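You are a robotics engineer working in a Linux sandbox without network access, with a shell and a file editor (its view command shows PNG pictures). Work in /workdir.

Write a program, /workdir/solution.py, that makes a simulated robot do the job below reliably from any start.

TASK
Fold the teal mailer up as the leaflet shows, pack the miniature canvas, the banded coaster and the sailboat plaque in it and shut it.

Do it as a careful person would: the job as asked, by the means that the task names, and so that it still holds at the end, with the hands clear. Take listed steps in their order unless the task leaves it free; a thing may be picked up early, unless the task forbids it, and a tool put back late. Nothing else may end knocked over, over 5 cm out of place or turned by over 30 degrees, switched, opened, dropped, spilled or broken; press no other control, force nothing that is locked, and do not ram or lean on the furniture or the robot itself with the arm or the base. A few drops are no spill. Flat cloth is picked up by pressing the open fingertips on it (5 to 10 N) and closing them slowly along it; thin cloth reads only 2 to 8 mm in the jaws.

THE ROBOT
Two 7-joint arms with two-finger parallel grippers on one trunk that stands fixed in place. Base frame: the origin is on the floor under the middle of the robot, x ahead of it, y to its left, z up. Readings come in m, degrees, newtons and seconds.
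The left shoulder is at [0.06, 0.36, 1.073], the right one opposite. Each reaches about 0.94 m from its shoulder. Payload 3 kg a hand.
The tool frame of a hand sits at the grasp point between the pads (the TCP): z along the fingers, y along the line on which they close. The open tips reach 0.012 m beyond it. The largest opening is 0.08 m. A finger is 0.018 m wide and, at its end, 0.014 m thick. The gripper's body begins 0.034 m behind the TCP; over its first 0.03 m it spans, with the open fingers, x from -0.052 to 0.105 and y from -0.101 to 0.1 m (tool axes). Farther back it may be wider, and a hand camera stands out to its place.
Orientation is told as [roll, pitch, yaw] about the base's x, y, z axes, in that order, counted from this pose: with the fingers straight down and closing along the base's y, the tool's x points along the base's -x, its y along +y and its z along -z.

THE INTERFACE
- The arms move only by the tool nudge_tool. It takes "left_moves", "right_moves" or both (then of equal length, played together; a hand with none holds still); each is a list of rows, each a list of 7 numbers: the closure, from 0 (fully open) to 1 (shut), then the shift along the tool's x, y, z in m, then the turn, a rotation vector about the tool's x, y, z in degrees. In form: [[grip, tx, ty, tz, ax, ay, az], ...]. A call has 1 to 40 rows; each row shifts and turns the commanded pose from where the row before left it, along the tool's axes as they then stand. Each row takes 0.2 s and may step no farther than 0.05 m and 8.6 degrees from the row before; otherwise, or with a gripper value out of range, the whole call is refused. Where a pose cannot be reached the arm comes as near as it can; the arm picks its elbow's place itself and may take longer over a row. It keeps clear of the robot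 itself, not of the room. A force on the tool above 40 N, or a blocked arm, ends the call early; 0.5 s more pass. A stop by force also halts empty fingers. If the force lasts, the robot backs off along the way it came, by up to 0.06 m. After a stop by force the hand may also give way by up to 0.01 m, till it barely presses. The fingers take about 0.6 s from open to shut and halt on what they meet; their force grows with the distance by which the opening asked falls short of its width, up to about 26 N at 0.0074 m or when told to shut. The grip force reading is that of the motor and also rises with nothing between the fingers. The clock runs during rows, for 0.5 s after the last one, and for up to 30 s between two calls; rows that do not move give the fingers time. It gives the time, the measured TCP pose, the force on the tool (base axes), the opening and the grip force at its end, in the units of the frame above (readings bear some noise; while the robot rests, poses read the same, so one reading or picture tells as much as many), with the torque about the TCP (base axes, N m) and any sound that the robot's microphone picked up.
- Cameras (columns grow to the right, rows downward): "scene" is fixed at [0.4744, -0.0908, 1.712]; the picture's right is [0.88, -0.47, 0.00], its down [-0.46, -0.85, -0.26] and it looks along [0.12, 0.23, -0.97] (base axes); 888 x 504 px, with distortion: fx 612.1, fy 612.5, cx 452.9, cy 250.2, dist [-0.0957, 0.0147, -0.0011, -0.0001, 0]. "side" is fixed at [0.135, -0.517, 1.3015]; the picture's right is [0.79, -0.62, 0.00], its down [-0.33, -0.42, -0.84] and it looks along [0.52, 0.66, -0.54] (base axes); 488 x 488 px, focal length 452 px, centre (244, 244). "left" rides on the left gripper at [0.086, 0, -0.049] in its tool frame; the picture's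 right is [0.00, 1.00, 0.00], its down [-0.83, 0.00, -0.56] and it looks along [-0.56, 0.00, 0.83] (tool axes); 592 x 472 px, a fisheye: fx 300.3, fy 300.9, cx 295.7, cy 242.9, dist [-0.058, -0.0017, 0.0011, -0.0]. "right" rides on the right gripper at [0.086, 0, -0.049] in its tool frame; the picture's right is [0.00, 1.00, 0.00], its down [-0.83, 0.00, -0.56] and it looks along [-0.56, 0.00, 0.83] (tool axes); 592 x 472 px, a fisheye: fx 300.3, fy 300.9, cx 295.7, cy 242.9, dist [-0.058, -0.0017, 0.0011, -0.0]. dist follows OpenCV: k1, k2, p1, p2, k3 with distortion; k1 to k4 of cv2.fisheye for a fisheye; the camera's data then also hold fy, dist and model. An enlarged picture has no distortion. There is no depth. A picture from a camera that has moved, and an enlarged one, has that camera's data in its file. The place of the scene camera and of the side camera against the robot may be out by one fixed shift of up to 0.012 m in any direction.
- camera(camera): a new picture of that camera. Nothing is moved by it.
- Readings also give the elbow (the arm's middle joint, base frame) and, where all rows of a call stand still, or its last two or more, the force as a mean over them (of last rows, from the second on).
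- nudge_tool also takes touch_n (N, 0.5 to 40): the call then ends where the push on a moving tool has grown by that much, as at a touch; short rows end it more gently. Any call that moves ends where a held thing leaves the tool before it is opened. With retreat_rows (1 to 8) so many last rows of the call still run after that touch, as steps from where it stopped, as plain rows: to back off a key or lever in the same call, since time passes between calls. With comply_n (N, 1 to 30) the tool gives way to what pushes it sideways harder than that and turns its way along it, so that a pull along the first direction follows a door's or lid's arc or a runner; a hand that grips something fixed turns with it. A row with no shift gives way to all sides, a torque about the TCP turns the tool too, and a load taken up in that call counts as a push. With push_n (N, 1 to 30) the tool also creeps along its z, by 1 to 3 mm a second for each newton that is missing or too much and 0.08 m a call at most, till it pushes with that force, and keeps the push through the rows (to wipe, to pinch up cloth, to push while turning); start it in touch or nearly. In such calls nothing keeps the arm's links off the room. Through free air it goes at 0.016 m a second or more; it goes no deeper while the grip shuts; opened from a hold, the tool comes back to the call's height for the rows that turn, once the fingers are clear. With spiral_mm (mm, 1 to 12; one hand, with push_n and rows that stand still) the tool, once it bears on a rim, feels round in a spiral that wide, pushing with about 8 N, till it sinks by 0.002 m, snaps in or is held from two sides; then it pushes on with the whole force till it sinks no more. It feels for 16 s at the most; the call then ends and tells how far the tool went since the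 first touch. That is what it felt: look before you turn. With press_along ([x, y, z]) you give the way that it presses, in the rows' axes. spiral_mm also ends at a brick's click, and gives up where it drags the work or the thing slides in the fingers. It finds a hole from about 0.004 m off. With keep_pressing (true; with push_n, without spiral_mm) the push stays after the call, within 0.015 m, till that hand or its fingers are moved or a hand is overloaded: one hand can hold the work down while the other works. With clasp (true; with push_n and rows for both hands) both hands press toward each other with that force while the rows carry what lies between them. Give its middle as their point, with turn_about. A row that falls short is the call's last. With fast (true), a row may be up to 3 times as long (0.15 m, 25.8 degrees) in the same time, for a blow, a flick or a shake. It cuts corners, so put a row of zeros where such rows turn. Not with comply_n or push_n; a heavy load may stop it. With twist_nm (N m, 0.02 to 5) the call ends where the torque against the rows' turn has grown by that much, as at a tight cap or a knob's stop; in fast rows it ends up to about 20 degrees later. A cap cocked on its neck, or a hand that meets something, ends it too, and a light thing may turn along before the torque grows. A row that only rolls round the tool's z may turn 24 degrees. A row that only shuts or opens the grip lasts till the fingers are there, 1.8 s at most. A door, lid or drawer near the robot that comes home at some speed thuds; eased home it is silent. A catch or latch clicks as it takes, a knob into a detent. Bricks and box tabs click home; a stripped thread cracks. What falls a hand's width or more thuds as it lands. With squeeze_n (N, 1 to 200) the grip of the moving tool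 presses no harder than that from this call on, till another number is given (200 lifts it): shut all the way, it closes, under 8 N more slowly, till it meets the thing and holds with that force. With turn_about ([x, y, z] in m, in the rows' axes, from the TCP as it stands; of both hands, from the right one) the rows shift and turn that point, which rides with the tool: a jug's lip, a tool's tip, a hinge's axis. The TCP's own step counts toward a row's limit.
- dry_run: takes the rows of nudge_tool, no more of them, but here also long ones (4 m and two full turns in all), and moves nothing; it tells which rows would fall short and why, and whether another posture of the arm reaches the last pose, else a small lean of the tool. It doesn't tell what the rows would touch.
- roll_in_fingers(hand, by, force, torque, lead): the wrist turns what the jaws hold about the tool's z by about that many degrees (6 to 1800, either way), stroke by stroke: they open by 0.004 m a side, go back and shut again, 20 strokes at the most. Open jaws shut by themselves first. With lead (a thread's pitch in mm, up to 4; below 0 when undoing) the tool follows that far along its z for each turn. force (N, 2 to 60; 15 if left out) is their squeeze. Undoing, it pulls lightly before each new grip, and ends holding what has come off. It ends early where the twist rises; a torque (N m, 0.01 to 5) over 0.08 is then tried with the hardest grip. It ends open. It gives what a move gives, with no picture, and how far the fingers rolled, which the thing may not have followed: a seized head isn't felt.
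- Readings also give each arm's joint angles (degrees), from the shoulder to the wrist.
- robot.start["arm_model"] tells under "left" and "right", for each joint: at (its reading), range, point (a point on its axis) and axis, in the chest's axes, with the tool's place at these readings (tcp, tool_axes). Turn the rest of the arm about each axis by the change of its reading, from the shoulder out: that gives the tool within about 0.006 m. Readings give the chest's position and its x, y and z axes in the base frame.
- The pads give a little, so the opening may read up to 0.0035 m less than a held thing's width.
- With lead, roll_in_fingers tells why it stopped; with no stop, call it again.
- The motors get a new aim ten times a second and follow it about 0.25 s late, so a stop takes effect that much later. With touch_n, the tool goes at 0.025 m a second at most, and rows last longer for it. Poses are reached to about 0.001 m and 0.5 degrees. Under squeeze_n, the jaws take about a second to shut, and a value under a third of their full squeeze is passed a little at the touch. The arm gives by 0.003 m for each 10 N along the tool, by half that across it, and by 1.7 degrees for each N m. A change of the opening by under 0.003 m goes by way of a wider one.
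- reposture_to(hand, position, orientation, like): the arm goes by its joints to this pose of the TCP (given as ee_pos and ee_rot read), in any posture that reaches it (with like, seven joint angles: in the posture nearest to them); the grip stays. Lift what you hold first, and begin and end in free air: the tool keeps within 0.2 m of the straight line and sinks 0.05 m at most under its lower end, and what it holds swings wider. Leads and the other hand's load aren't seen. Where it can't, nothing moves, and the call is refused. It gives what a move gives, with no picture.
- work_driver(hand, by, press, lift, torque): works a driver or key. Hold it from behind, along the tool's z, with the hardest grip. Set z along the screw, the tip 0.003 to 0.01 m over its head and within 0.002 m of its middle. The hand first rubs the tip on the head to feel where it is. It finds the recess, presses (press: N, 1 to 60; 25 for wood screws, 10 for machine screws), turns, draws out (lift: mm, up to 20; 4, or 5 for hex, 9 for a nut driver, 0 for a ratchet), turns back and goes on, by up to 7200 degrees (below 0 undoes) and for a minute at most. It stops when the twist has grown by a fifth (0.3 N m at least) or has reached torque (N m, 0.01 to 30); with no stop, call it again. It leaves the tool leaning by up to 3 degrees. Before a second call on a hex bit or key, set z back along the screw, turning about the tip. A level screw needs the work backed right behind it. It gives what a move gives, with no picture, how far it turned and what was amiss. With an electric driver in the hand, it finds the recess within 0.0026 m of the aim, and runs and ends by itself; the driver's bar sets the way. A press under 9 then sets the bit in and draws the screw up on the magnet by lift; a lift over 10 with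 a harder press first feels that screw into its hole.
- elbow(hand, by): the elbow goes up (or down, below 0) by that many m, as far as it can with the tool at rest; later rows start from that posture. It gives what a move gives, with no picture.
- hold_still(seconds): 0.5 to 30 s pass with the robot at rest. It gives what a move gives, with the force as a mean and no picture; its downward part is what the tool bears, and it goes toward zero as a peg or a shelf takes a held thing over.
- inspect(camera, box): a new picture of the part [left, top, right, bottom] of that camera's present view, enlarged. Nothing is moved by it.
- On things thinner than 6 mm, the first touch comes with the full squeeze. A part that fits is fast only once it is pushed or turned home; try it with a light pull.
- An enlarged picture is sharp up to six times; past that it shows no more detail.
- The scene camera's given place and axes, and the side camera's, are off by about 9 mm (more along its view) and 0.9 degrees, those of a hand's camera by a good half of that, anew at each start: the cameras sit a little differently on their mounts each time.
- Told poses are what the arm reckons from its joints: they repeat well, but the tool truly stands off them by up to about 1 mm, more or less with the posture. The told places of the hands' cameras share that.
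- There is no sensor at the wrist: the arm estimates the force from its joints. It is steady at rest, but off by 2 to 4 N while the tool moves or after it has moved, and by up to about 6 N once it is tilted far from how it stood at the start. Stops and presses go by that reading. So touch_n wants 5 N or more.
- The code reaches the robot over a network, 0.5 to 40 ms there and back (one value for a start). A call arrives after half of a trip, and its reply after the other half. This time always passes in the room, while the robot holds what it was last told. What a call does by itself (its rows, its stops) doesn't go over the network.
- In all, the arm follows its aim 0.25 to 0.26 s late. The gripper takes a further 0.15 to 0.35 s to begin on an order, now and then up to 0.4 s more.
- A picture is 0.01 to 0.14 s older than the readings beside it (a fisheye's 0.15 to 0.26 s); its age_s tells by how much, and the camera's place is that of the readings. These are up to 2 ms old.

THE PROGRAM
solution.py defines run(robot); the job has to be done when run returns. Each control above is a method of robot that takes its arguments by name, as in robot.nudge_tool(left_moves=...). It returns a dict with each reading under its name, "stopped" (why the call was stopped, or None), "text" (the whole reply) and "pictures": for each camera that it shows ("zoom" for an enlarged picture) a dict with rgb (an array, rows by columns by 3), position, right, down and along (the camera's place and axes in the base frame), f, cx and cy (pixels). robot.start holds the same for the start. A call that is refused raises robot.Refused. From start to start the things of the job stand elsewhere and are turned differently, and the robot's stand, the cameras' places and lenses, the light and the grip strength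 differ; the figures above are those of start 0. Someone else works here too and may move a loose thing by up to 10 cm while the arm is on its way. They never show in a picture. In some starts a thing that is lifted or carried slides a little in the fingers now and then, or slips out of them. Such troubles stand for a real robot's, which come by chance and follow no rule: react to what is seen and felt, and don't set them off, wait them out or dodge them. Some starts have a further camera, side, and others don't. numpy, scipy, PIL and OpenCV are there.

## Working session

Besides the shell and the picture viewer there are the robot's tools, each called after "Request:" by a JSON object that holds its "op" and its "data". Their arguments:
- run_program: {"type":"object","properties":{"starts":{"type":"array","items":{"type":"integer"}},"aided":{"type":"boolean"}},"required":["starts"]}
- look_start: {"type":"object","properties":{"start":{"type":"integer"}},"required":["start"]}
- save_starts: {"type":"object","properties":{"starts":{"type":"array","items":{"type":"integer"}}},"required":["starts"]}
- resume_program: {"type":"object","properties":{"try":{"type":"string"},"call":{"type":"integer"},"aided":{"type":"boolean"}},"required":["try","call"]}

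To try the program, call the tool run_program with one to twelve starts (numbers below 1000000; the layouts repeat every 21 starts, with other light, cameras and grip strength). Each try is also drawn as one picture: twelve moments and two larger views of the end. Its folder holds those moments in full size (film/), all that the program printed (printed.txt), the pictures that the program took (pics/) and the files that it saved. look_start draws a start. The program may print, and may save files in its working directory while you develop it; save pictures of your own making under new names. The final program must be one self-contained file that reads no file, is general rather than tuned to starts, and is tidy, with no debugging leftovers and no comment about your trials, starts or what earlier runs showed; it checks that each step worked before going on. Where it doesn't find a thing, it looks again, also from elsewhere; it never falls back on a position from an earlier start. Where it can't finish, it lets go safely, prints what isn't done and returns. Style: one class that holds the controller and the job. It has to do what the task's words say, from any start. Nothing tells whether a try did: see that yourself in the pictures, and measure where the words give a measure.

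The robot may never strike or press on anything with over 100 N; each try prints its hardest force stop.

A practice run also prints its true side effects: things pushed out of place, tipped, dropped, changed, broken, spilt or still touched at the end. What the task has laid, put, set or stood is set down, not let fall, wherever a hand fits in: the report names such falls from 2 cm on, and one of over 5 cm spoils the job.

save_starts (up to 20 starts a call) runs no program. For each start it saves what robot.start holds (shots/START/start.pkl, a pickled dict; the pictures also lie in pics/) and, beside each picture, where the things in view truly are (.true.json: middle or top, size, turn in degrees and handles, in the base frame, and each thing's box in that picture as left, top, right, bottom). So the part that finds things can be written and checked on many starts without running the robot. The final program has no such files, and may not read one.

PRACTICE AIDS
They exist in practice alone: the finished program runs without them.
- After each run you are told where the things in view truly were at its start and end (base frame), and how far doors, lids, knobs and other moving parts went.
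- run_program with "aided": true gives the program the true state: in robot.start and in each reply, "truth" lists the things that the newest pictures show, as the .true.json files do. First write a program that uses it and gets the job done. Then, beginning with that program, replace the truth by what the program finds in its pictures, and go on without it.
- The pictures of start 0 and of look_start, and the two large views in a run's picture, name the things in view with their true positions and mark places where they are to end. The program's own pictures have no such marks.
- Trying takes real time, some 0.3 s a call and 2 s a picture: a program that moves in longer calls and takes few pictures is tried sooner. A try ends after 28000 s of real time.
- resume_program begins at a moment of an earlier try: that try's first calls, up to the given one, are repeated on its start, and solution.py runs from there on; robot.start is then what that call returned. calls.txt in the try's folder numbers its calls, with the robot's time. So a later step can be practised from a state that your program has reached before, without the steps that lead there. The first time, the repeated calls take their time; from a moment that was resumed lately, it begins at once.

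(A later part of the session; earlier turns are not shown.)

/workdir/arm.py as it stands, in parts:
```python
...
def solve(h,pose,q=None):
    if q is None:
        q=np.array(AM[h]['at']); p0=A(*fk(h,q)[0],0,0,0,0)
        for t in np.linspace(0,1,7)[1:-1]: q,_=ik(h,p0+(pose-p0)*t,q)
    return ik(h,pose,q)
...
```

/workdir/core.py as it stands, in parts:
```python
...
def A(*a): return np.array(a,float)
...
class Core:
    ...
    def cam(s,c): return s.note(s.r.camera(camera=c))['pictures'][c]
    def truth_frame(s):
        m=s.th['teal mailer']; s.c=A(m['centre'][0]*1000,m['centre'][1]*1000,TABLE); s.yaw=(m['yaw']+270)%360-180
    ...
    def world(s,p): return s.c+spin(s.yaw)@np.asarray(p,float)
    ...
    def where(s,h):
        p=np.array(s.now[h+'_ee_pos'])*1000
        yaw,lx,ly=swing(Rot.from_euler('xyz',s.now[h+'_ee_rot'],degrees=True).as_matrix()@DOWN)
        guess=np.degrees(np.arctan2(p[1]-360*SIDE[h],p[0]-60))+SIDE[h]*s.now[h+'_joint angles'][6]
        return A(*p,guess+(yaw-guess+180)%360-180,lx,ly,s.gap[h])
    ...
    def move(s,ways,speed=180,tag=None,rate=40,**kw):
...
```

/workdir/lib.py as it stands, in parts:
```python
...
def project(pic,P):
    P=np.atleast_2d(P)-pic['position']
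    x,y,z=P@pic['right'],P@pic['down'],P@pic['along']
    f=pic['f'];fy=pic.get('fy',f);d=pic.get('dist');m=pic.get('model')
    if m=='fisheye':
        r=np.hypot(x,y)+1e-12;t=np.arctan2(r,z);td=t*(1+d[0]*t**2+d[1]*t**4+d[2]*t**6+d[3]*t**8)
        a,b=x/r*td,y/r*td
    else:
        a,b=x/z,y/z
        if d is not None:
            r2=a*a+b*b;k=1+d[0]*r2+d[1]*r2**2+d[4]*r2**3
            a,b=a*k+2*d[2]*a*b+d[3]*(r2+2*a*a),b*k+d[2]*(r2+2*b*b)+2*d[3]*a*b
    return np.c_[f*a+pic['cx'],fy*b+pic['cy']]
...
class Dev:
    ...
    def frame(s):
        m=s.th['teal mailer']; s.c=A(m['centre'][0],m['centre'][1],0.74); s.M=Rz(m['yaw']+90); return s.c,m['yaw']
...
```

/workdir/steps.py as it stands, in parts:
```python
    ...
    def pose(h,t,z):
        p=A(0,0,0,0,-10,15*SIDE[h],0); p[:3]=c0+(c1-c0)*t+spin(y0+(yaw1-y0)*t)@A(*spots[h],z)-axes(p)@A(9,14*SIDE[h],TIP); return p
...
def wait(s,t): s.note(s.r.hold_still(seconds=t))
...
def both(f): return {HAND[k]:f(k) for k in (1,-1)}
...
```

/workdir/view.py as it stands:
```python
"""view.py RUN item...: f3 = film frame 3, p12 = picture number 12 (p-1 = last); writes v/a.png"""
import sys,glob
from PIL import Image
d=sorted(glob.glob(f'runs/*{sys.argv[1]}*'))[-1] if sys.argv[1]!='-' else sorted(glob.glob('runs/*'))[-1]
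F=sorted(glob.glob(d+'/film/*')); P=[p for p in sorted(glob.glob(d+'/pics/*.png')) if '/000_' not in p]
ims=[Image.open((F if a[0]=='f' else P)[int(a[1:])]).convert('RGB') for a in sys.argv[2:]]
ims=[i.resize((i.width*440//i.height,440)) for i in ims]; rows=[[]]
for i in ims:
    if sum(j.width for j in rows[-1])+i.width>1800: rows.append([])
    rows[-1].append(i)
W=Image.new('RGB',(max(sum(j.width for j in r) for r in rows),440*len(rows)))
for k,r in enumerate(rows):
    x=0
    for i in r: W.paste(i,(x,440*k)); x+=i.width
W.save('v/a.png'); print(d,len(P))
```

```bash
cd /workdir; cat > solution.py <<'E'
import sys; sys.path.insert(0,'/workdir')
from steps import *
import pickle
@guarded
def run(s):
    s.strict=False; s.truth_frame(); m=s.world((60,0,0)); s.c=m; s.yaw=0; out=[]
    def snap(*cs):
        wait(s,.5)
        for c in cs: out.append((c,s.cam(c)))
    side=lambda k:s.pose((-40,190*k,250),-90*k,(0,12*k),80)
    s.move(both(side),tag='side'); snap(L,R,'scene')
    for k in (1,-1):
        h=HAND[k]
        s.move({h:s.pose((-110,60*k,230),0,(0,12*k),80)},tag='front'); snap(h)
        s.move({h:s.pose((-90,90*k,130),-45*k,(-12,20*k),80)},tag='low'); snap(h)
        s.move({h:side(k)})
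    s.move(both(lambda k:A(380,420*k,1050,-90*k,0,0,80)),tag='clear'); snap('scene')
    pickle.dump((out,s.th),open('views.pkl','wb'))
E
```

```text
(no output)
```

Request:
{"op": "run_program", "data": {"starts": [11,5,16,19], "aided": true}}

```text
start 11: the program ran to its end; ended at 25 s after 22 calls; force stops 0; side effects: none; picture: runs/093_start11/film.png
truly, at the start (base frame, m): teal mailer middle [0.391, 0.138, 0.741], turned -91.0 degrees; miniature canvas middle [0.67, -0.128, 0.748], turned -156.0 degrees; teal mailer inside top [0.395, 0.138, 0.743], turned -91.0 degrees; banded coaster middle [0.64, -0.042, 0.748], turned 84.0 degrees; sailboat plaque middle [0.455, -0.146, 0.749], turned 91.0 degrees; teal mailer left back ear middle [0.478, 0.251, 0.741], turned to 0.0 degrees (shut 90.0, open 0.0); teal mailer left lid wing middle [0.564, 0.238, 0.741], turned to 0.0 degrees (shut 90.0, open 0.0); teal mailer left wall top middle [0.394, 0.293, 0.741], turned to 0.0 degrees (shut 90.0, open 0.0); teal mailer left outer wall middle [0.394, 0.261, 0.741], turned to -0.0 degrees (shut 90.0, open 0.0); teal mailer left inner wall middle [0.395, 0.325, 0.741], turned to 0.0 degrees (shut 90.0, open 0.0); teal mailer back wall middle [0.476, 0.136, 0.741], turned to -0.0 degrees (shut 90.0, open 0.0); teal mailer lid middle [0.56, 0.134, 0.741], turned to -0.0 degrees (shut 90.0, open 0.0); holed disc middle [0.535, 0.459, 0.75], turned -90.0 degrees; teal mailer tuck flap middle [0.64, 0.132, 0.741], turned to -0.0 degrees (shut 90.0, open 0.0); top knob middle [0.37, 0.464, 0.76], turned -90.0 degrees; teal mailer left front ear middle [0.309, 0.255, 0.741], turned to -0.0 degrees (shut 90.0, open 0.0)
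truly, at the end (base frame, m): teal mailer middle [0.391, 0.138, 0.741], turned -91.0 degrees; miniature canvas middle [0.67, -0.128, 0.748], turned -156.0 degrees; teal mailer inside top [0.395, 0.138, 0.743], turned -91.0 degrees; banded coaster middle [0.64, -0.042, 0.748], turned 84.0 degrees; sailboat plaque middle [0.455, -0.146, 0.749], turned 91.0 degrees; spacer tube middle [0.37, 0.538, 0.787], turned -90.0 degrees; top knob middle [0.37, 0.464, 0.76], turned -90.0 degrees; teal mailer left inner wall middle [0.395, 0.325, 0.741], turned to 0.0 degrees (shut 90.0, open 0.0); teal mailer left wall top middle [0.394, 0.293, 0.741], turned to 0.0 degrees (shut 90.0, open 0.0); holed disc middle [0.535, 0.459, 0.75], turned -90.0 degrees; teal mailer left outer wall middle [0.394, 0.261, 0.741], turned to -0.0 degrees (shut 90.0, open 0.0); ball ring middle [0.37, 0.612, 0.76], turned -90.0 degrees; teal mailer left front ear middle [0.309, 0.255, 0.741], turned to -0.0 degrees (shut 90.0, open 0.0); peg board middle [0.37, 0.612, 0.753], turned -90.0 degrees; teal mailer left back ear middle [0.478, 0.251, 0.741], turned to 0.0 degrees (shut 90.0, open 0.0); cast iron foot middle [0.515, 0.612, 0.819], turned -90.0 degrees
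truly, parts that move: teal mailer left back ear turns from 90 (shut) to 0 (open) degrees: 0 at the start, 0 to 0 on the way, 0 at the end; teal mailer left lid wing turns from 90 (shut) to 0 (open) degrees: 0 at the start, 0 to 0 on the way, 0 at the end; teal mailer left wall top turns from 90 (shut) to 0 (open) degrees: 0 at the start, 0 to 0 on the way, 0 at the end; teal mailer left outer wall turns from 90 (shut) to 0 (open) degrees: -0 at the start, -0 to -0 on the way, -0 at the end; teal mailer left inner wall turns from 90 (shut) to 0 (open) degrees: 0 at the start, 0 to 0 on the way, 0 at the end; teal mailer back wall turns from 90 (shut) to 0 (open) degrees: -0 at the start, -0 to -0 on the way, -0 at the end; teal mailer lid turns from 90 (shut) to 0 (open) degrees: -0 at the start, -0 to -0 on the way, -0 at the end; teal mailer tuck flap turns from 90 (shut) to 0 (open) degrees: -0 at the start, -0 to -0 on the way, -0 at the end
[3] side |L [-39 189 250] F[0 0 1] op80.1 q[ 18 -31 -18 160 4 50 -90] |R [ -41 -191 250] F[-1 0 -2] op80.1 q[ 29 -12 10 145 18 41 -64] | M[-60, 1, 1] -1/0
[7] front |L [-110 60 231] F[-1 -1 -1] op80.1 q[ 13 -38 15 168 27 47 6] | M[-60, 1, 1] -1/0
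[10] low |L [-90 90 131] F[-1 0 0] op80.1 q[ 16 -15 16 171 82 15 -91] | M[-60, 1, 1] -1/0
[16] front |R [-110 -60 229] F[ 0 1 -2] op80.1 q[ 28 -2 28 138 13 35 46] | M[-60, 1, 1] -1/0
[18] low |R [-91 -89 130] F[-1 0 0] op80.1 q[ 34 10 17 151 -7 -4 12] | M[-60, 1, 1] -1/0
[24] clear |L [-71 283 298] F[-2 -2 0] op80.1 q[ -16 -40 6 158 4 62 -104] |R [ -73 -556 298] F[ 0 2 -1] op80.1 q[ -16 -40 5 159 4 62 -104] err[-2.3 0.4 -0.1 -0.2 -0. -0.3] | M[-60, 1, 1] -1/0

start 5: the program ran to its end; ended at 26 s after 22 calls; force stops 0; side effects: none; picture: runs/093_start5/film.png
truly, at the start (base frame, m): teal mailer middle [0.668, 0.042, 0.741], turned -152.0 degrees; miniature canvas middle [0.689, -0.295, 0.748], turned 144.0 degrees; teal mailer inside top [0.67, 0.038, 0.743], turned -152.0 degrees; banded coaster middle [0.58, -0.223, 0.748], turned -61.0 degrees; sailboat plaque middle [0.435, -0.096, 0.749], turned 19.0 degrees; teal mailer right lid wing middle [0.658, -0.157, 0.741], turned to 0.0 degrees (shut 90.0, open 0.0); teal mailer tuck flap middle [0.787, -0.178, 0.741], turned to -0.0 degrees (shut 90.0, open 0.0); teal mailer right back ear middle [0.607, -0.087, 0.741], turned to 0.0 degrees (shut 90.0, open 0.0); teal mailer lid middle [0.749, -0.107, 0.741], turned to -0.0 degrees (shut 90.0, open 0.0); teal mailer right front ear middle [0.527, 0.061, 0.741], turned to -0.0 degrees (shut 90.0, open 0.0); teal mailer front wall middle [0.628, 0.117, 0.741], turned to 0.0 degrees (shut 90.0, open 0.0); mailer leaflet middle [0.944, -0.266, 0.873], turned -133.0 degrees; teal mailer right inner wall middle [0.504, -0.047, 0.741], turned to 0.0 degrees (shut 90.0, open 0.0); teal mailer back wall middle [0.709, -0.033, 0.741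], turned to -0.0 degrees (shut 90.0, open 0.0); teal mailer right wall top middle [0.532, -0.032, 0.741], turned to 0.0 degrees (shut 90.0, open 0.0); teal mailer right outer wall middle [0.56, -0.016, 0.741], turned to -0.0 degrees (shut 90.0, open 0.0)
truly, at the end (base frame, m): teal mailer middle [0.668, 0.042, 0.741], turned -152.0 degrees; miniature canvas middle [0.689, -0.295, 0.748], turned 144.0 degrees; teal mailer inside top [0.67, 0.038, 0.743], turned -152.0 degrees; banded coaster middle [0.58, -0.223, 0.748], turned -61.0 degrees; sailboat plaque middle [0.435, -0.096, 0.749], turned 19.0 degrees
truly, parts that move: teal mailer right lid wing turns from 90 (shut) to 0 (open) degrees: 0 at the start, 0 to 0 on the way, 0 at the end; teal mailer tuck flap turns from 90 (shut) to 0 (open) degrees: -0 at the start, -0 to -0 on the way, -0 at the end; teal mailer right back ear turns from 90 (shut) to 0 (open) degrees: 0 at the start, 0 to 0 on the way, 0 at the end; teal mailer lid turns from 90 (shut) to 0 (open) degrees: -0 at the start, -0 to -0 on the way, -0 at the end; teal mailer right front ear turns from 90 (shut) to 0 (open) degrees: -0 at the start, -0 to -0 on the way, -0 at the end; teal mailer front wall turns from 90 (shut) to 0 (open) degrees: 0 at the start, 0 to 0 on the way, 0 at the end; teal mailer right inner wall turns from 90 (shut) to 0 (open) degrees: 0 at the start, 0 to 0 on the way, 0 at the end; teal mailer back wall turns from 90 (shut) to 0 (open) degrees: -0 at the start, -0 to -0 on the way, -0 at the end
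[3] side |L [-40 190 250] F[-1 0 0] op80.0 q[ 10 15 4 110 13 53 -84] |R [ -40 -190 250] F[-1 0 -1] op80.0 q[ 0 15 13 111 10 53 -84] | M[-28, 53, 1] -62/0
[7] front |L [-111 60 230] F[2 2 0] op80.0 q[ 28 14 1 116 15 45 18] | M[-28, 53, 1] -62/0
[10] low |L [-90 90 130] F[0 1 3] op80.0 q[ 12 22 16 127 29 14 -46] | M[-28, 53, 1] -62/0
[16] front |R [-110 -60 230] F[ 0 -1 0] op80.0 q[ 17 12 10 119 13 44 18] | M[-28, 53, 1] -62/0
[19] low |R [-91 -89 130] F[-1 2 -1] op80.0 q[ 2 22 23 129 24 13 -45] | M[-28, 53, 1] -62/0
[25] clear |L [-317 430 297] F[1 0 0] op80.0 q[ -8 -40 -2 158 -2 62 -99] |R [-317 -408 298] F[ 1 1 -2] op80.0 q[ -17 -40 6 159 5 62 -104] | M[-28, 53, 1] -62/0

start 16: the program ran to its end; ended at 25 s after 22 calls; force stops 0; side effects: none; picture: runs/093_start16/film.png
truly, at the start (base frame, m): teal mailer middle [0.505, 0.123, 0.741], turned 40.0 degrees; miniature canvas middle [0.73, 0.046, 0.748], turned 128.0 degrees; teal mailer inside top [0.502, 0.126, 0.743], turned 40.0 degrees; banded coaster middle [0.589, -0.121, 0.748], turned 90.0 degrees; sailboat plaque middle [0.608, -0.039, 0.749], turned 149.0 degrees; teal mailer right back ear middle [0.538, 0.261, 0.741], turned to 0.0 degrees (shut 90.0, open 0.0); teal mailer right wall top middle [0.623, 0.223, 0.741], turned to 0.0 degrees (shut 90.0, open 0.0); teal mailer right outer wall middle [0.598, 0.202, 0.741], turned to -0.0 degrees (shut 90.0, open 0.0); teal mailer right inner wall middle [0.647, 0.243, 0.741], turned to 0.0 degrees (shut 90.0, open 0.0); teal mailer right lid wing middle [0.474, 0.32, 0.741], turned to 0.0 degrees (shut 90.0, open 0.0); teal mailer right front ear middle [0.647, 0.133, 0.741], turned to -0.0 degrees (shut 90.0, open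 0.0); teal mailer back wall middle [0.45, 0.189, 0.741], turned to -0.0 degrees (shut 90.0, open 0.0); teal mailer left front ear middle [0.471, -0.015, 0.741], turned to -0.0 degrees (shut 90.0, open 0.0); teal mailer lid middle [0.396, 0.253, 0.741], turned to -0.0 degrees (shut 90.0, open 0.0); teal mailer front wall middle [0.56, 0.058, 0.741], turned to 0.0 degrees (shut 90.0, open 0.0); teal mailer tuck flap middle [0.344, 0.314, 0.741], turned to -0.0 degrees (shut 90.0, open 0.0)
truly, at the end (base frame, m): teal mailer middle [0.505, 0.123, 0.741], turned 40.0 degrees; miniature canvas middle [0.73, 0.046, 0.748], turned 128.0 degrees; teal mailer inside top [0.502, 0.126, 0.743], turned 40.0 degrees; banded coaster middle [0.589, -0.121, 0.748], turned 90.0 degrees; sailboat plaque middle [0.608, -0.039, 0.749], turned 149.0 degrees; top knob middle [0.42, 0.514, 0.76], turned -90.0 degrees; spacer tube middle [0.42, 0.588, 0.787], turned -90.0 degrees; teal mailer tuck flap middle [0.344, 0.314, 0.741], turned to -0.0 degrees (shut 90.0, open 0.0); teal mailer right lid wing middle [0.474, 0.32, 0.741], turned to 0.0 degrees (shut 90.0, open 0.0); teal mailer lid middle [0.396, 0.253, 0.741], turned to -0.0 degrees (shut 90.0, open 0.0); holed disc middle [0.585, 0.509, 0.75], turned -90.0 degrees; teal mailer right back ear middle [0.538, 0.261, 0.741], turned to 0.0 degrees (shut 90.0, open 0.0); teal mailer left lid wing middle [0.316, 0.187, 0.741], turned to 0.0 degrees (shut 90.0, open 0.0); teal mailer back wall middle [0.45, 0.189, 0.741], turned to -0.0 degrees (shut 90.0, open 0.0); peg board middle [0.42, 0.662, 0.753], turned -90.0 degrees; cast iron foot middle [0.565, 0.662, 0.819], turned -90.0 degrees
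truly, parts that move: teal mailer right back ear turns from 90 (shut) to 0 (open) degrees: 0 at the start, 0 to 0 on the way, 0 at the end; teal mailer right wall top turns from 90 (shut) to 0 (open) degrees: 0 at the start, 0 to 0 on the way, 0 at the end; teal mailer right outer wall turns from 90 (shut) to 0 (open) degrees: -0 at the start, -0 to -0 on the way, -0 at the end; teal mailer right inner wall turns from 90 (shut) to 0 (open) degrees: 0 at the start, 0 to 0 on the way, 0 at the end; teal mailer right lid wing turns from 90 (shut) to 0 (open) degrees: 0 at the start, 0 to 0 on the way, 0 at the end; teal mailer right front ear turns from 90 (shut) to 0 (open) degrees: -0 at the start, -0 to -0 on the way, -0 at the end; teal mailer back wall turns from 90 (shut) to 0 (open) degrees: -0 at the start, -0 to -0 on the way, -0 at the end; teal mailer left front ear turns from 90 (shut) to 0 (open) degrees: -0 at the start, -0 to -0 on the way, -0 at the end
[3] side |L [-40 189 250] F[ 0 0 -1] op79.9 q[ 10 -27 -14 157 7 50 -98] |R [ -40 -190 250] F[ 2 -2 3] op79.9 q[ 27 -7 13 139 16 40 -61] | M[39, -46, 1] 130/0
[7] front |L [-110 60 231] F[-1 1 -1] op79.9 q[ 5 -37 16 167 28 49 -1] | M[39, -46, 1] 130/0
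[10] low |L [-90 90 130] F[-1 -2 0] op79.9 q[ 27 -15 -4 171 72 13 -92] | M[39, -46, 1] 130/0
[15] front |R [-111 -60 230] F[ 0 -2 2] op79.9 q[ 32 4 24 132 9 35 49] | M[39, -46, 1] 130/0
[18] low |R [-89 -90 130] F[0 0 3] op79.9 q[ 37 14 13 144 -15 -1 20] | M[39, -46, 1] 130/0
[24] clear |L [-87 251 298] F[-1 -2 -3] op79.9 q[ -8 -40 -3 158 -2 62 -99] |R [ -88 -589 299] F[ 1 -2 2] op79.9 q[ -19 -40 8 158 6 62 -106] | M[39, -46, 1] 130/0

start 19: the program ran to its end; ended at 27 s after 22 calls; force stops 0; side effects: none; picture: runs/093_start19/film.png
truly, at the start (base frame, m): teal mailer middle [0.595, 0.129, 0.741], turned -115.0 degrees; miniature canvas middle [0.733, -0.147, 0.748], turned -53.0 degrees; teal mailer inside top [0.599, 0.127, 0.743], turned -115.0 degrees; banded coaster middle [0.636, -0.167, 0.748], turned -79.0 degrees; sailboat plaque middle [0.547, -0.138, 0.749], turned 7.0 degrees; teal mailer front wall middle [0.518, 0.165, 0.741], turned to 0.0 degrees (shut 90.0, open 0.0); teal mailer left front ear middle [0.567, 0.268, 0.741], turned to -0.0 degrees (shut 90.0, open 0.0); teal mailer left outer wall middle [0.647, 0.24, 0.741], turned to -0.0 degrees (shut 90.0, open 0.0); teal mailer left wall top middle [0.661, 0.269, 0.741], turned to 0.0 degrees (shut 90.0, open 0.0); teal mailer back wall middle [0.673, 0.093, 0.741], turned to -0.0 degrees (shut 90.0, open 0.0); teal mailer left back ear middle [0.72, 0.197, 0.741], turned to 0.0 degrees (shut 90.0, open 0.0); teal mailer left inner wall middle [0.674, 0.298, 0.741], turned to 0.0 degrees (shut 90.0, open 0.0); teal mailer right front ear middle [0.471, 0.06, 0.741], turned to -0.0 degrees (shut 90.0, open 0.0); teal mailer right outer wall middle [0.544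, 0.018, 0.741], turned to -0.0 degrees (shut 90.0, open 0.0); teal mailer right wall top middle [0.53, -0.012, 0.741], turned to 0.0 degrees (shut 90.0, open 0.0); teal mailer right back ear middle [0.623, -0.011, 0.741], turned to 0.0 degrees (shut 90.0, open 0.0)
truly, at the end (base frame, m): teal mailer middle [0.595, 0.129, 0.741], turned -115.0 degrees; miniature canvas middle [0.733, -0.147, 0.748], turned -53.0 degrees; teal mailer inside top [0.599, 0.127, 0.743], turned -115.0 degrees; banded coaster middle [0.636, -0.167, 0.748], turned -79.0 degrees; sailboat plaque middle [0.547, -0.138, 0.749], turned 7.0 degrees; spacer tube middle [0.57, 0.538, 0.787], turned -90.0 degrees; top knob middle [0.57, 0.464, 0.76], turned -90.0 degrees; teal mailer left front ear middle [0.567, 0.268, 0.741], turned to -0.0 degrees (shut 90.0, open 0.0); ball ring middle [0.57, 0.612, 0.76], turned -90.0 degrees; peg board middle [0.57, 0.612, 0.753], turned -90.0 degrees; teal mailer front wall middle [0.518, 0.165, 0.741], turned to 0.0 degrees (shut 90.0, open 0.0); bearing washer middle [0.57, 0.686, 0.759], turned -90.0 degrees; teal mailer left inner wall middle [0.674, 0.298, 0.741], turned to 0.0 degrees (shut 90.0, open 0.0); teal mailer left wall top middle [0.661, 0.269, 0.741], turned to 0.0 degrees (shut 90.0, open 0.0); teal mailer left outer wall middle [0.647, 0.24, 0.741], turned to -0.0 degrees (shut 90.0, open 0.0)
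truly, parts that move: teal mailer front wall turns from 90 (shut) to 0 (open) degrees: 0 at the start, 0 to 0 on the way, 0 at the end; teal mailer left front ear turns from 90 (shut) to 0 (open) degrees: -0 at the start, -0 to -0 on the way, -0 at the end; teal mailer left outer wall turns from 90 (shut) to 0 (open) degrees: -0 at the start, -0 to -0 on the way, -0 at the end; teal mailer left wall top turns from 90 (shut) to 0 (open) degrees: 0 at the start, 0 to 0 on the way, 0 at the end; teal mailer back wall turns from 90 (shut) to 0 (open) degrees: -0 at the start, -0 to -0 on the way, -0 at the end; teal mailer left back ear turns from 90 (shut) to 0 (open) degrees: 0 at the start, 0 to 0 on the way, 0 at the end; teal mailer left inner wall turns from 90 (shut) to 0 (open) degrees: 0 at the start, 0 to 0 on the way, 0 at the end; teal mailer right front ear turns from 90 (shut) to 0 (open) degrees: -0 at the start, -0 to -0 on the way, -0 at the end
[3] side |L [-39 190 251] F[-1 -1 1] op79.9 q[ 4 5 0 123 16 52 -96] |R [ -40 -190 250] F[-2 -1 4] op79.9 q[ 10 13 15 114 10 48 -72] | M[-54, 25, 1] -25/0
[7] front |L [-110 59 230] F[0 0 0] op79.9 q[ 13 0 6 134 16 43 8] | M[-54, 25, 1] -25/0
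[10] low |L [-89 91 129] F[-1 -2 -1] op79.9 q[ 6 12 14 140 49 16 -72] | M[-54, 25, 1] -25/0
[16] front |R [-110 -60 230] F[-2 -1 2] op79.9 q[ 28 16 10 114 10 44 31] | M[-54, 25, 1] -25/0
[19] low |R [-90 -89 130] F[-3 0 1] op79.9 q[ 16 24 21 127 11 9 -22] | M[-54, 25, 1] -25/0
[26] clear |L [-268 318 298] F[0 0 0] op79.9 q[ -9 -40 -2 158 -2 61 -100] |R [-271 -523 297] F[-2 1 0] op79.9 q[ -16 -40 5 159 4 62 -104] | M[-54, 25, 1] -25/0
```

```bash
cd /workdir; ls -d runs/093*; python3 view.py 093_start16 p0 p1 p2 p3 p4 p5 p6 p7
```

```text
runs/093_start11
runs/093_start16
runs/093_start19
runs/093_start5
runs/093_start16 8
```

View /workdir/v/a.png

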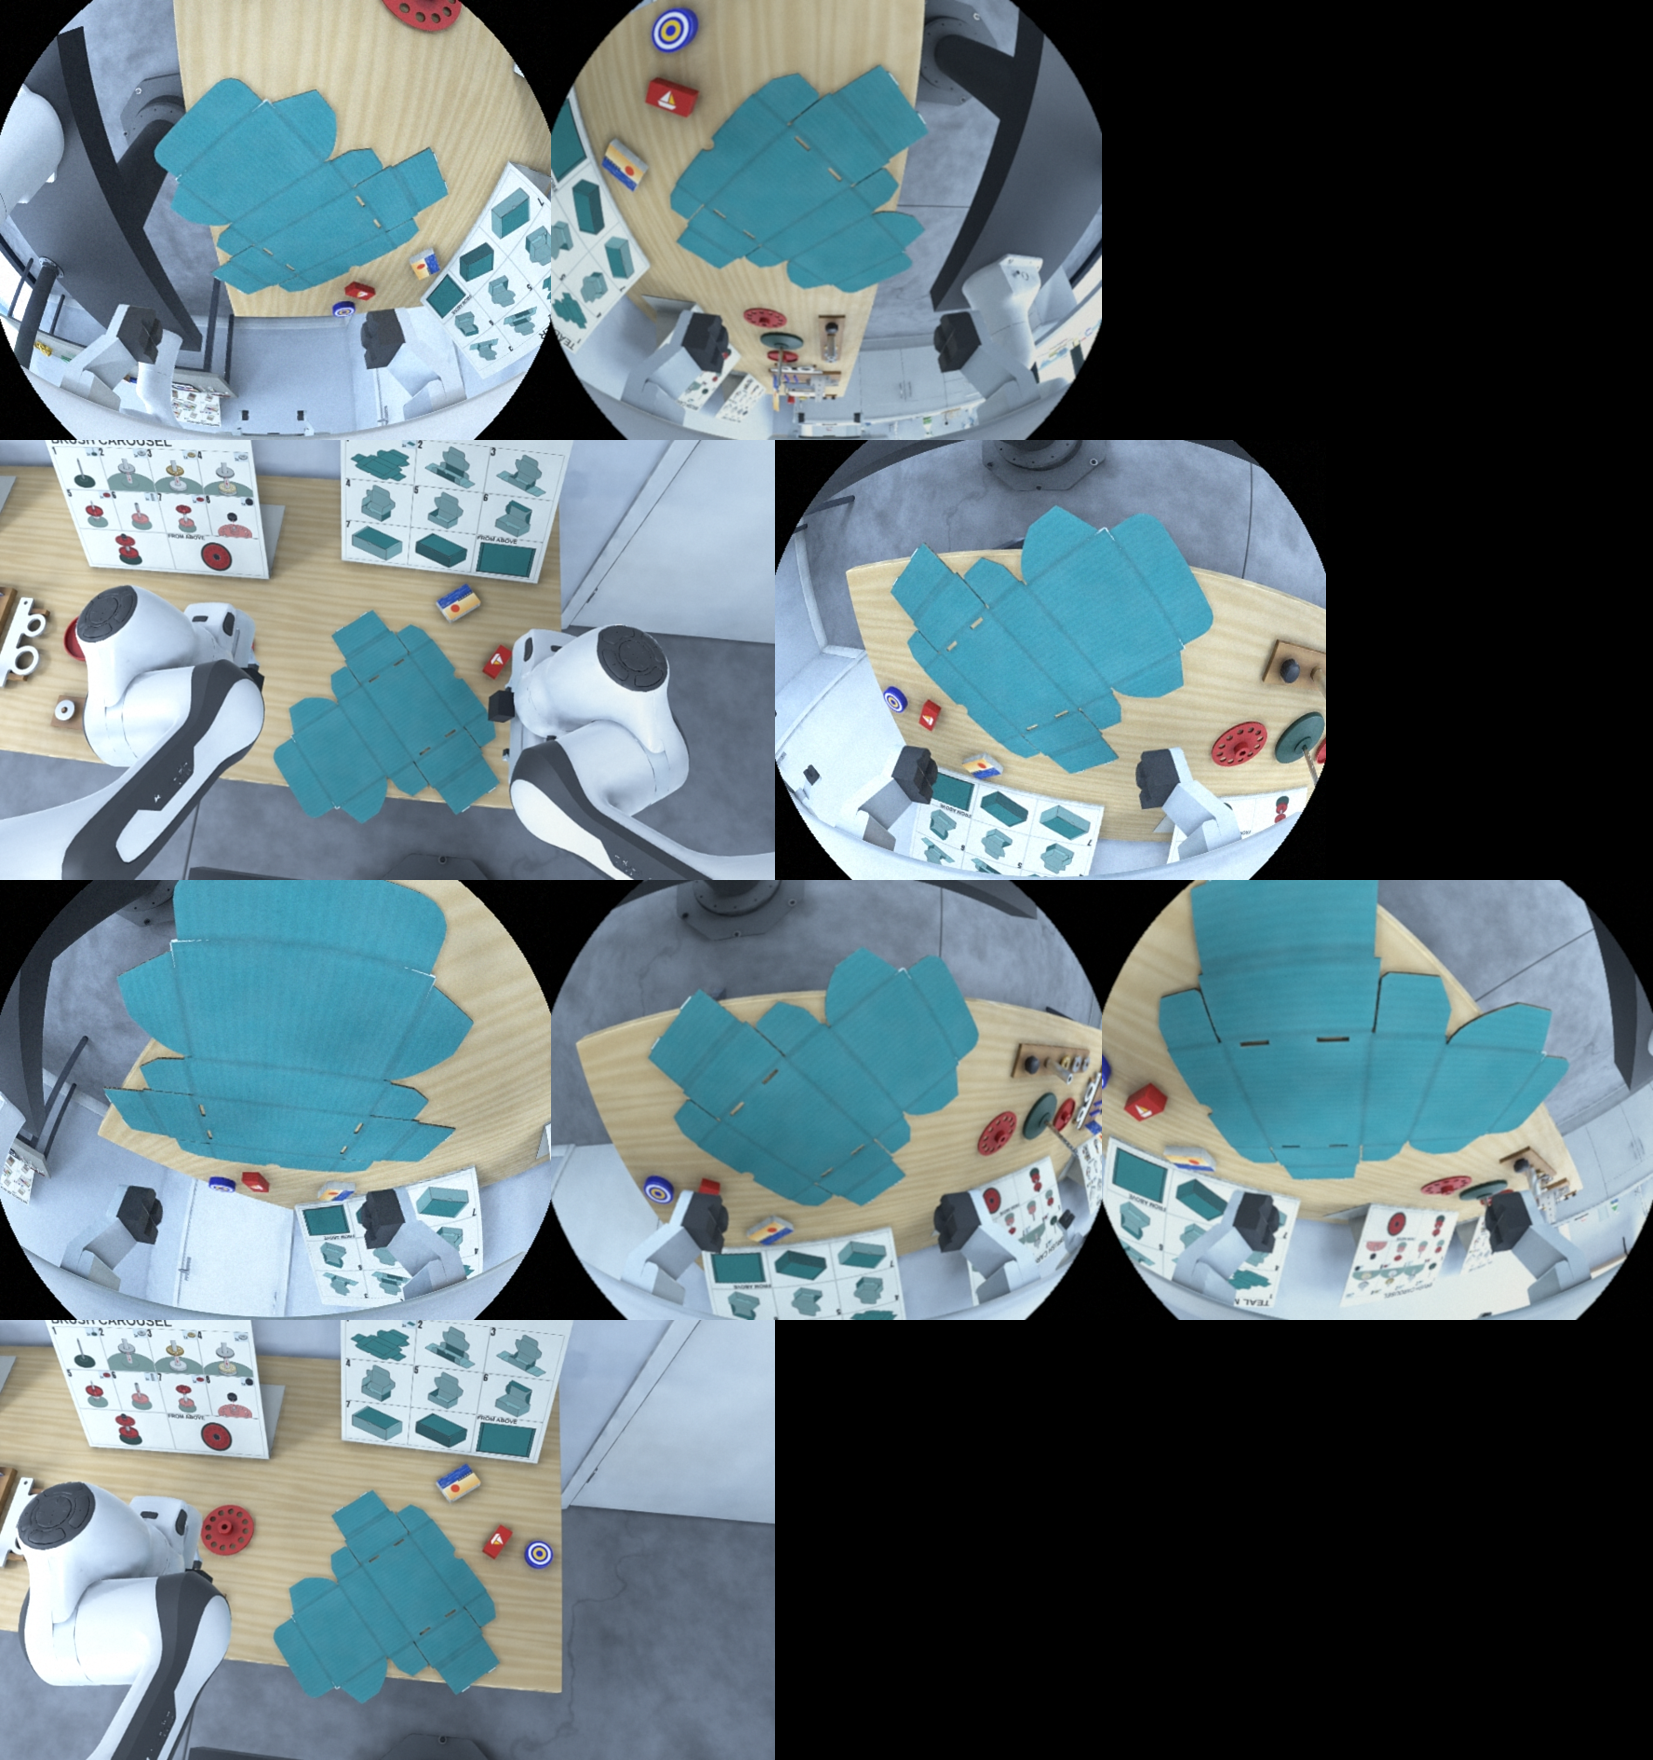

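```bash
mkdir -p /workdir/src; cd /workdir; cat > src/a_head.py <<'E'
"""Folds the teal mailer, packs the three things in it and shuts it.

Lengths are in mm and angles in degrees. The mailer's frame stands on the table under the middle of
its floor: x points to the lid, y to the left, z up. A hand's pose is
[x, y, z, yaw, lean along x, lean along y, gap between the pads], in the base frame.
k is +1 for the left side (or hand) and -1 for the right one.
"""
import cv2
import numpy as np
from scipy import ndimage
from scipy.spatial.transform import Rotation

TABLE = 740.0   # height of the table top
TIP = 12.4      # from the TCP to the fingertips
CARD = 3.0      # thickness of the card
HAND = {1: 'left', -1: 'right'}
DOWN = np.diag([-1.0, 1.0, -1.0])


def vec(*values):
    return np.array(values, float)


def unit(angle):
    return vec(np.cos(np.radians(angle)), np.sin(np.radians(angle)))


def wrap(angle, period=360):
    return (angle + period / 2) % period - period / 2


def turn(rotation_vector):
    return Rotation.from_rotvec(rotation_vector, degrees=True).as_matrix()


def spin(angle):
    return turn([0, 0, angle])


def mirrored(half):
    """An outline from its left half."""
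    return half + [(x, -y) for x, y in half[::-1]]


def blank_panels():
    """name: (parent, point on its crease, axis of the crease, outline on the flat blank)."""
    panels = {
        'floor': (None, (0, 0), (1, 0), mirrored([(-56.5, 93.3), (56.6, 93.3)])),
        'front': ('floor', (-56.5, 0), (0, 1),
                  mirrored([(-104.5, 0.1), (-107.4, 7.1), (-114.5, 10), (-114.5, 90), (-56.5, 90)])),
        'back': ('floor', (56.6, 0), (0, -1), mirrored([(56.6, 90), (114.6, 90)])),
        'lid': ('back', (114.6, 0), (0, -1), mirrored([(114.6, 82), (224, 82)])),
        'tuck': ('lid', (224, 0), (0, -1), mirrored([(224, 78), (254, 78), (270, 72), (276, 56)])),
    }
    for k in HAND:
        sided = {
            'outer': ('floor', 93.3, [(-58.5, 93.3), (58.5, 93.3), (58.5, 151.3), (-58.5, 151.3)]),
            'rim': (('outer', k), 151.3, [(-56, 151.3), (56, 151.3), (56, 158.1), (-56, 158.1)]),
            'inner': (('rim', k), 158.1, [(-54, 158.1), (54, 158.1), (51, 214.6), (-51, 214.6)]),
            'front ear': ('front', 90, [(-60, 90), (-113, 90), (-111, 117), (-98, 142.5), (-60, 142.5)]),
            'back ear': ('back', 90, [(60, 90), (113, 90), (111, 117), (98, 142.5), (60, 142.5)]),
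            'wing': ('lid', 82, [(117, 82), (121, 98), (137, 115), (165, 131), (200, 131), (218, 82)]),
        }
        for name, (parent, crease, outline) in sided.items():
            panels[name, k] = (parent, (0, crease * k), (k, 0), [(x, y * k) for x, y in outline])
    return panels


def outline_points(outline, step=5):
    """Points along an outline, anticlockwise, at the middle of the card's thickness."""
    corners = np.array(outline, float)
    if cv2.contourArea(corners.astype(np.float32), True) < 0:
        corners = corners[::-1]
    points = np.vstack([np.linspace(a, b, int(np.linalg.norm(b - a) / step) + 1, endpoint=False)
                        for a, b in zip(corners, np.roll(corners, -1, 0))])
    return np.c_[points, np.full(len(points), CARD / 2)]


PANELS = blank_panels()
OUTLINES = {name: outline_points(panel[3]) for name, panel in PANELS.items()}

E
cat > src/c_sight.py <<'E'
    # ------------------------------------------------------------------ sight

    def project(self, picture, points, mount=None):
        """Pixels of points of the base frame; mount is the camera's shift and turn off its told place."""
        mount = self.mounts[picture['name']] if mount is None else mount
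        axes = np.array([picture['right'], picture['down'], picture['along']]).T
        x, y, z = (((points - picture['position'] * 1000) @ axes - mount[:3]) @ turn(mount[3:])).T
        d = picture['dist']
        if picture.get('model') == 'fisheye':
            r = np.hypot(x, y) + 1e-9
            t = np.minimum(np.arctan2(r, z), 1.7)
            scale = t * (1 + d[0] * t**2 + d[1] * t**4 + d[2] * t**6 + d[3] * t**8) / r
            a, b = x * scale, y * scale
        else:
            a, b = x / z, y / z
            r2 = np.minimum(a * a + b * b, 1.5)
            scale = 1 + d[0] * r2 + d[1] * r2**2 + d[4] * r2**3
            a, b = (a * scale + 2 * d[2] * a * b + d[3] * (r2 + 2 * a * a),
                    b * scale + d[2] * (r2 + 2 * b * b) + 2 * d[3] * a * b)
        return np.c_[picture['f'] * a + picture['cx'], picture['fy'] * b + picture['cy']]

    def prepared(self, name, picture):
        """The picture with its colour measures."""
        smooth = cv2.GaussianBlur(picture['rgb'].astype(np.float32), (0, 0), 0.7)
        red, green, blue = smooth.transpose(2, 0, 1)
        lit = ndimage.binary_fill_holes(smooth.sum(2) > 45)
        teal = (green - red) / (green + red + 12) - np.maximum((blue - green) / (blue + green + 12) - 0.15, 0) * 3
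        return dict(picture, name=name, position=np.array(picture['position']), smooth=smooth, teal=teal,
                    contrast=green - red, valid=cv2.erode(lit.astype(np.float32), np.ones((7, 7)), borderValue=0))

    @staticmethod
    def sample(image, pixels):
        pixels = pixels.astype(np.float32)
        return cv2.remap(image, pixels[..., 0], pixels[..., 1], cv2.INTER_LINEAR)

    @staticmethod
    def placed_panels(state):
        """Rotation and offset, into the base frame, of each panel of a mailer in this state."""
        placed = {None: (spin(state['yaw']), vec(state['x'], state['y'], TABLE))}
        for name, (parent, crease, axis, _) in PANELS.items():
            rotation, offset = placed[parent]
            fold, crease = turn(vec(*axis, 0) * state.get(name, 0)), vec(*crease, CARD / 2)
            placed[name] = rotation @ fold, rotation @ (crease - fold @ crease) + offset
        return placed

    def faces(self, picture, placed):
        """The outline of the face that each panel shows to the camera, and whether that is its inner face."""
        outlines, inner = [], []
        for name, points in OUTLINES.items():
            rotation, offset = placed[name]
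            points = points @ rotation.T + offset
            side = np.sign((picture['position'] * 1000 - points[0]) @ rotation[:, 2])
            outlines.append(points + side * CARD / 2 * rotation[:, 2])
            inner.append(side)
        return outlines, inner

    def match_outline(self, picture, state, mount, reach):
        """For the points on the model's silhouette: index, normal, and the teal edge within reach (else NaN)."""
        outlines, inner = self.faces(picture, self.placed_panels(state))
        polygons = [self.project(picture, points, mount) for points in outlines]
        mask = np.zeros(picture['teal'].shape, np.uint8)
        for polygon in polygons:
            cv2.fillPoly(mask, [np.round(polygon * 16).astype(np.int32)], 1, shift=4)
        pixels = np.vstack(polygons)
        along = np.vstack([(np.roll(p, -1, 0) - np.roll(p, 1, 0)) * side for p, side in zip(polygons, inner)])
        normals = along[:, ::-1] * [-1, 1] / (np.linalg.norm(along, axis=1)[:, None] + 1e-9)

        def profile(image, offsets):
            return self.sample(image, pixels[:, None] + normals[:, None] * offsets[..., None])

        cover = profile(mask, vec(-3.5, -2, 2, 3.5, 5))
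        index = np.flatnonzero((cover == [1, 1, 0, 0, 0]).all(1) & (profile(picture['valid'], vec(0))[:, 0] > 0.9))
        pixels, normals = pixels[index], normals[index]
        if not len(index):
            return index, normals, pixels
        offsets = np.arange(-reach - 3, reach + 3.1)
        teal = profile(picture['teal'], offsets) > 0.2
        edge = teal[:, :-5] & teal[:, 1:-4] & teal[:, 2:-3] & ~teal[:, 3:-2] & ~teal[:, 4:-1] & ~teal[:, 5:]
        cost = np.where(edge, np.abs(offsets[2:-3] + 0.5), np.inf)
        shift = offsets[2:-3][cost.argmin(1)] + 0.5
        level = profile(picture['contrast'], shift[:, None] + np.linspace(-3, 3, 13))
        drop = level[:, :2].mean(1) - level[:, -2:].mean(1)
        share = (level[:, 2:-2].mean(1) - level[:, -2:].mean(1)) / np.maximum(drop, 1)
        found = pixels + normals * (shift + (np.clip(share, 0, 1) - 0.5) * 4.5)[:, None]
        sideways = self.sample(picture['contrast'], found[:, None] + (normals[:, ::-1] * [-1, 1])[:, None] * vec(-2, 2)[:, None])
        found[~edge.any(1) | (drop < 10) | (np.abs(sideways[:, 1] - sideways[:, 0]) > 0.6 * drop)] = np.nan
        return index, normals, found

    def fit(self, pictures, state, spread, calibrate=False, reaches=(24, 24, 18, 12, 8, 5, 3, 3)):
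        """Fits the state's entries named in spread (their expected error) to the teal outlines.

        Returns the state and, for each panel, how many of its silhouette points were met and how many there are.
        """
        names, cameras = list(spread), sorted({p['name'] for p in pictures}) if calibrate else []
        sigma = np.concatenate([[spread[n] for n in names]] + [
            np.repeat((9, 0.9) if camera == 'scene' else (5, 0.5), 3) for camera in cameras])
        prior = np.concatenate([[state.get(n, 0) for n in names]] + [np.zeros(6) for _ in cameras])

        def unpack(values):
            mounts = dict(zip(cameras, values[len(names):].reshape(-1, 6)))
            return {**state, **dict(zip(names, values))}, {**self.mounts, **mounts}

        def misses(values, matches):
            trial, mounts = unpack(values)
            placed = self.placed_panels(trial)
            return np.concatenate([
                ((found - self.project(p, np.vstack(self.faces(p, placed)[0])[index], mounts[p['name']])) * normals).sum(1)
                for p, (index, normals, found) in zip(pictures, matches)])

        values = prior.astype(float)
        for reach in reaches:
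            trial, mounts = unpack(values)
            matches = [self.match_outline(p, trial, mounts[p['name']], reach) for p in pictures]
            miss = misses(values, matches)
            seen = np.isfinite(miss)
            slope = np.array([(miss - misses(values + step * 1e-3, matches))[seen] / 1e-3 for step in np.diag(sigma)]).T
            step = np.zeros(len(values))
            for _ in range(6):
                weight = 1 / (1 + ((miss[seen] - slope @ step) / (0.3 * reach))**2)**2 / (1 + 0.3 * reach)**2
                step = np.linalg.solve(slope.T @ (slope * weight[:, None]) + np.eye(len(values)),
                                       slope.T @ (miss[seen] * weight) + (prior - values) / sigma)
            values = values + step * sigma
        met = np.abs(misses(values, matches)) < 2
        owner = np.repeat(np.arange(len(PANELS)), [len(points) for points in OUTLINES.values()])
        owner = np.concatenate([owner[index] for index, _, _ in matches])
        state, self.mounts = unpack(values)
        return state, {name: (met[owner == i].sum(), (owner == i).sum()) for i, name in enumerate(PANELS)}

E
cat > t.py <<'E'
import pickle,time,sys
exec(open('src/a_head.py').read()+'class S:\n'+open('src/c_sight.py').read())
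np.set_printoptions(precision=2,suppress=True,linewidth=170)
acc=0;cnt=0
for n in (11,5,16,19):
    out,th=pickle.load(open(f'runs/093_start{n}/views.pkl','rb')); s=S(); s.mounts={c:np.zeros(6) for c in ('left','right','scene')}
    P=[s.prepared(c,p) for c,p in out]; m=th['teal mailer']; st=dict(x=m['centre'][0]*1000+5,y=m['centre'][1]*1000-4,yaw=m['yaw']+92)
    t=time.time(); st,sc=s.fit(P,st,dict(x=15,y=15,yaw=5),True)
    print(n,vec(st['x']-m['centre'][0]*1000,st['y']-m['centre'][1]*1000,st['yaw']-m['yaw']-90),np.sum(list(sc.values()),0),round(time.time()-t,1),s.mounts)
    X,Y=np.meshgrid(np.arange(-130,290,.25),np.arange(230,-230,-.25)); W=np.c_[X.ravel(),Y.ravel(),0*X.ravel()+3]@spin(st['yaw']).T+[st['x'],st['y'],TABLE]
    for p in P:
        if p['name']=='scene': continue
        q=s.project(p,W).reshape(X.shape+(2,)); d=np.linalg.norm(W-p['position']*1000,axis=1).reshape(X.shape); w=s.sample(p['valid'],q)*(200/d)**6
        acc=acc+s.sample(p['rgb'].astype(np.float32),q)*w[...,None]; cnt=cnt+w
im=(acc/(cnt[...,None]+1e-9)); pickle.dump(im,open('v/mean.pkl','wb')); im=im.astype(np.uint8).copy()
for nme,(_,_,_,o) in PANELS.items(): cv2.polylines(im,[np.round((np.array(o)-[-130,230])*[4,-4]).astype(np.int32)],True,(255,0,0),1)
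cv2.imwrite('v/a.png',im[:1000,:,::-1])
E
python3 t.py
```

```text
11 [-1.44 -0.86 -0.29] [2609 2722] 0.5 {'left': array([ 0.4 , -3.55, -7.29, -0.23, -0.18,  0.02]), 'right': array([ -0.53,  -1.09, -10.97,  -0.4 ,  -0.14,  -0.22]), 'scene': array([11.83,  3.02, -1.08, -0.84,  0.89, -0.96])}
5 [0.6  0.42 0.32] [2616 2747] 0.6 {'left': array([ 1.42, -1.09,  4.1 , -0.19,  0.09, -0.44]), 'right': array([-6.11,  0.17,  7.38,  0.31,  0.16,  0.28]), 'scene': array([-1.6 , -3.83,  0.78, -0.21, -0.08,  0.4 ])}
16 [ 0.45 -0.73  0.11] [2636 2726] 0.6 {'left': array([ 6.58, -0.05,  1.16, -0.4 , -0.14,  0.12]), 'right': array([-1.37,  0.76,  2.95, -0.08, -0.4 ,  0.03]), 'scene': array([-4.19, -3.16,  2.93,  0.91, -0.73,  0.41])}
19 [ 0.6  -0.86  0.05] [2484 2724] 0.5 {'left': array([ 3.11, -4.38, -9.99,  0.22,  0.12,  0.04]), 'right': array([  4.21,  -1.94, -11.96,   0.1 ,   0.19,  -0.12]), 'scene': array([  4.27,   3.08, -22.04,   0.32,  -0.32,   0.21])}
```

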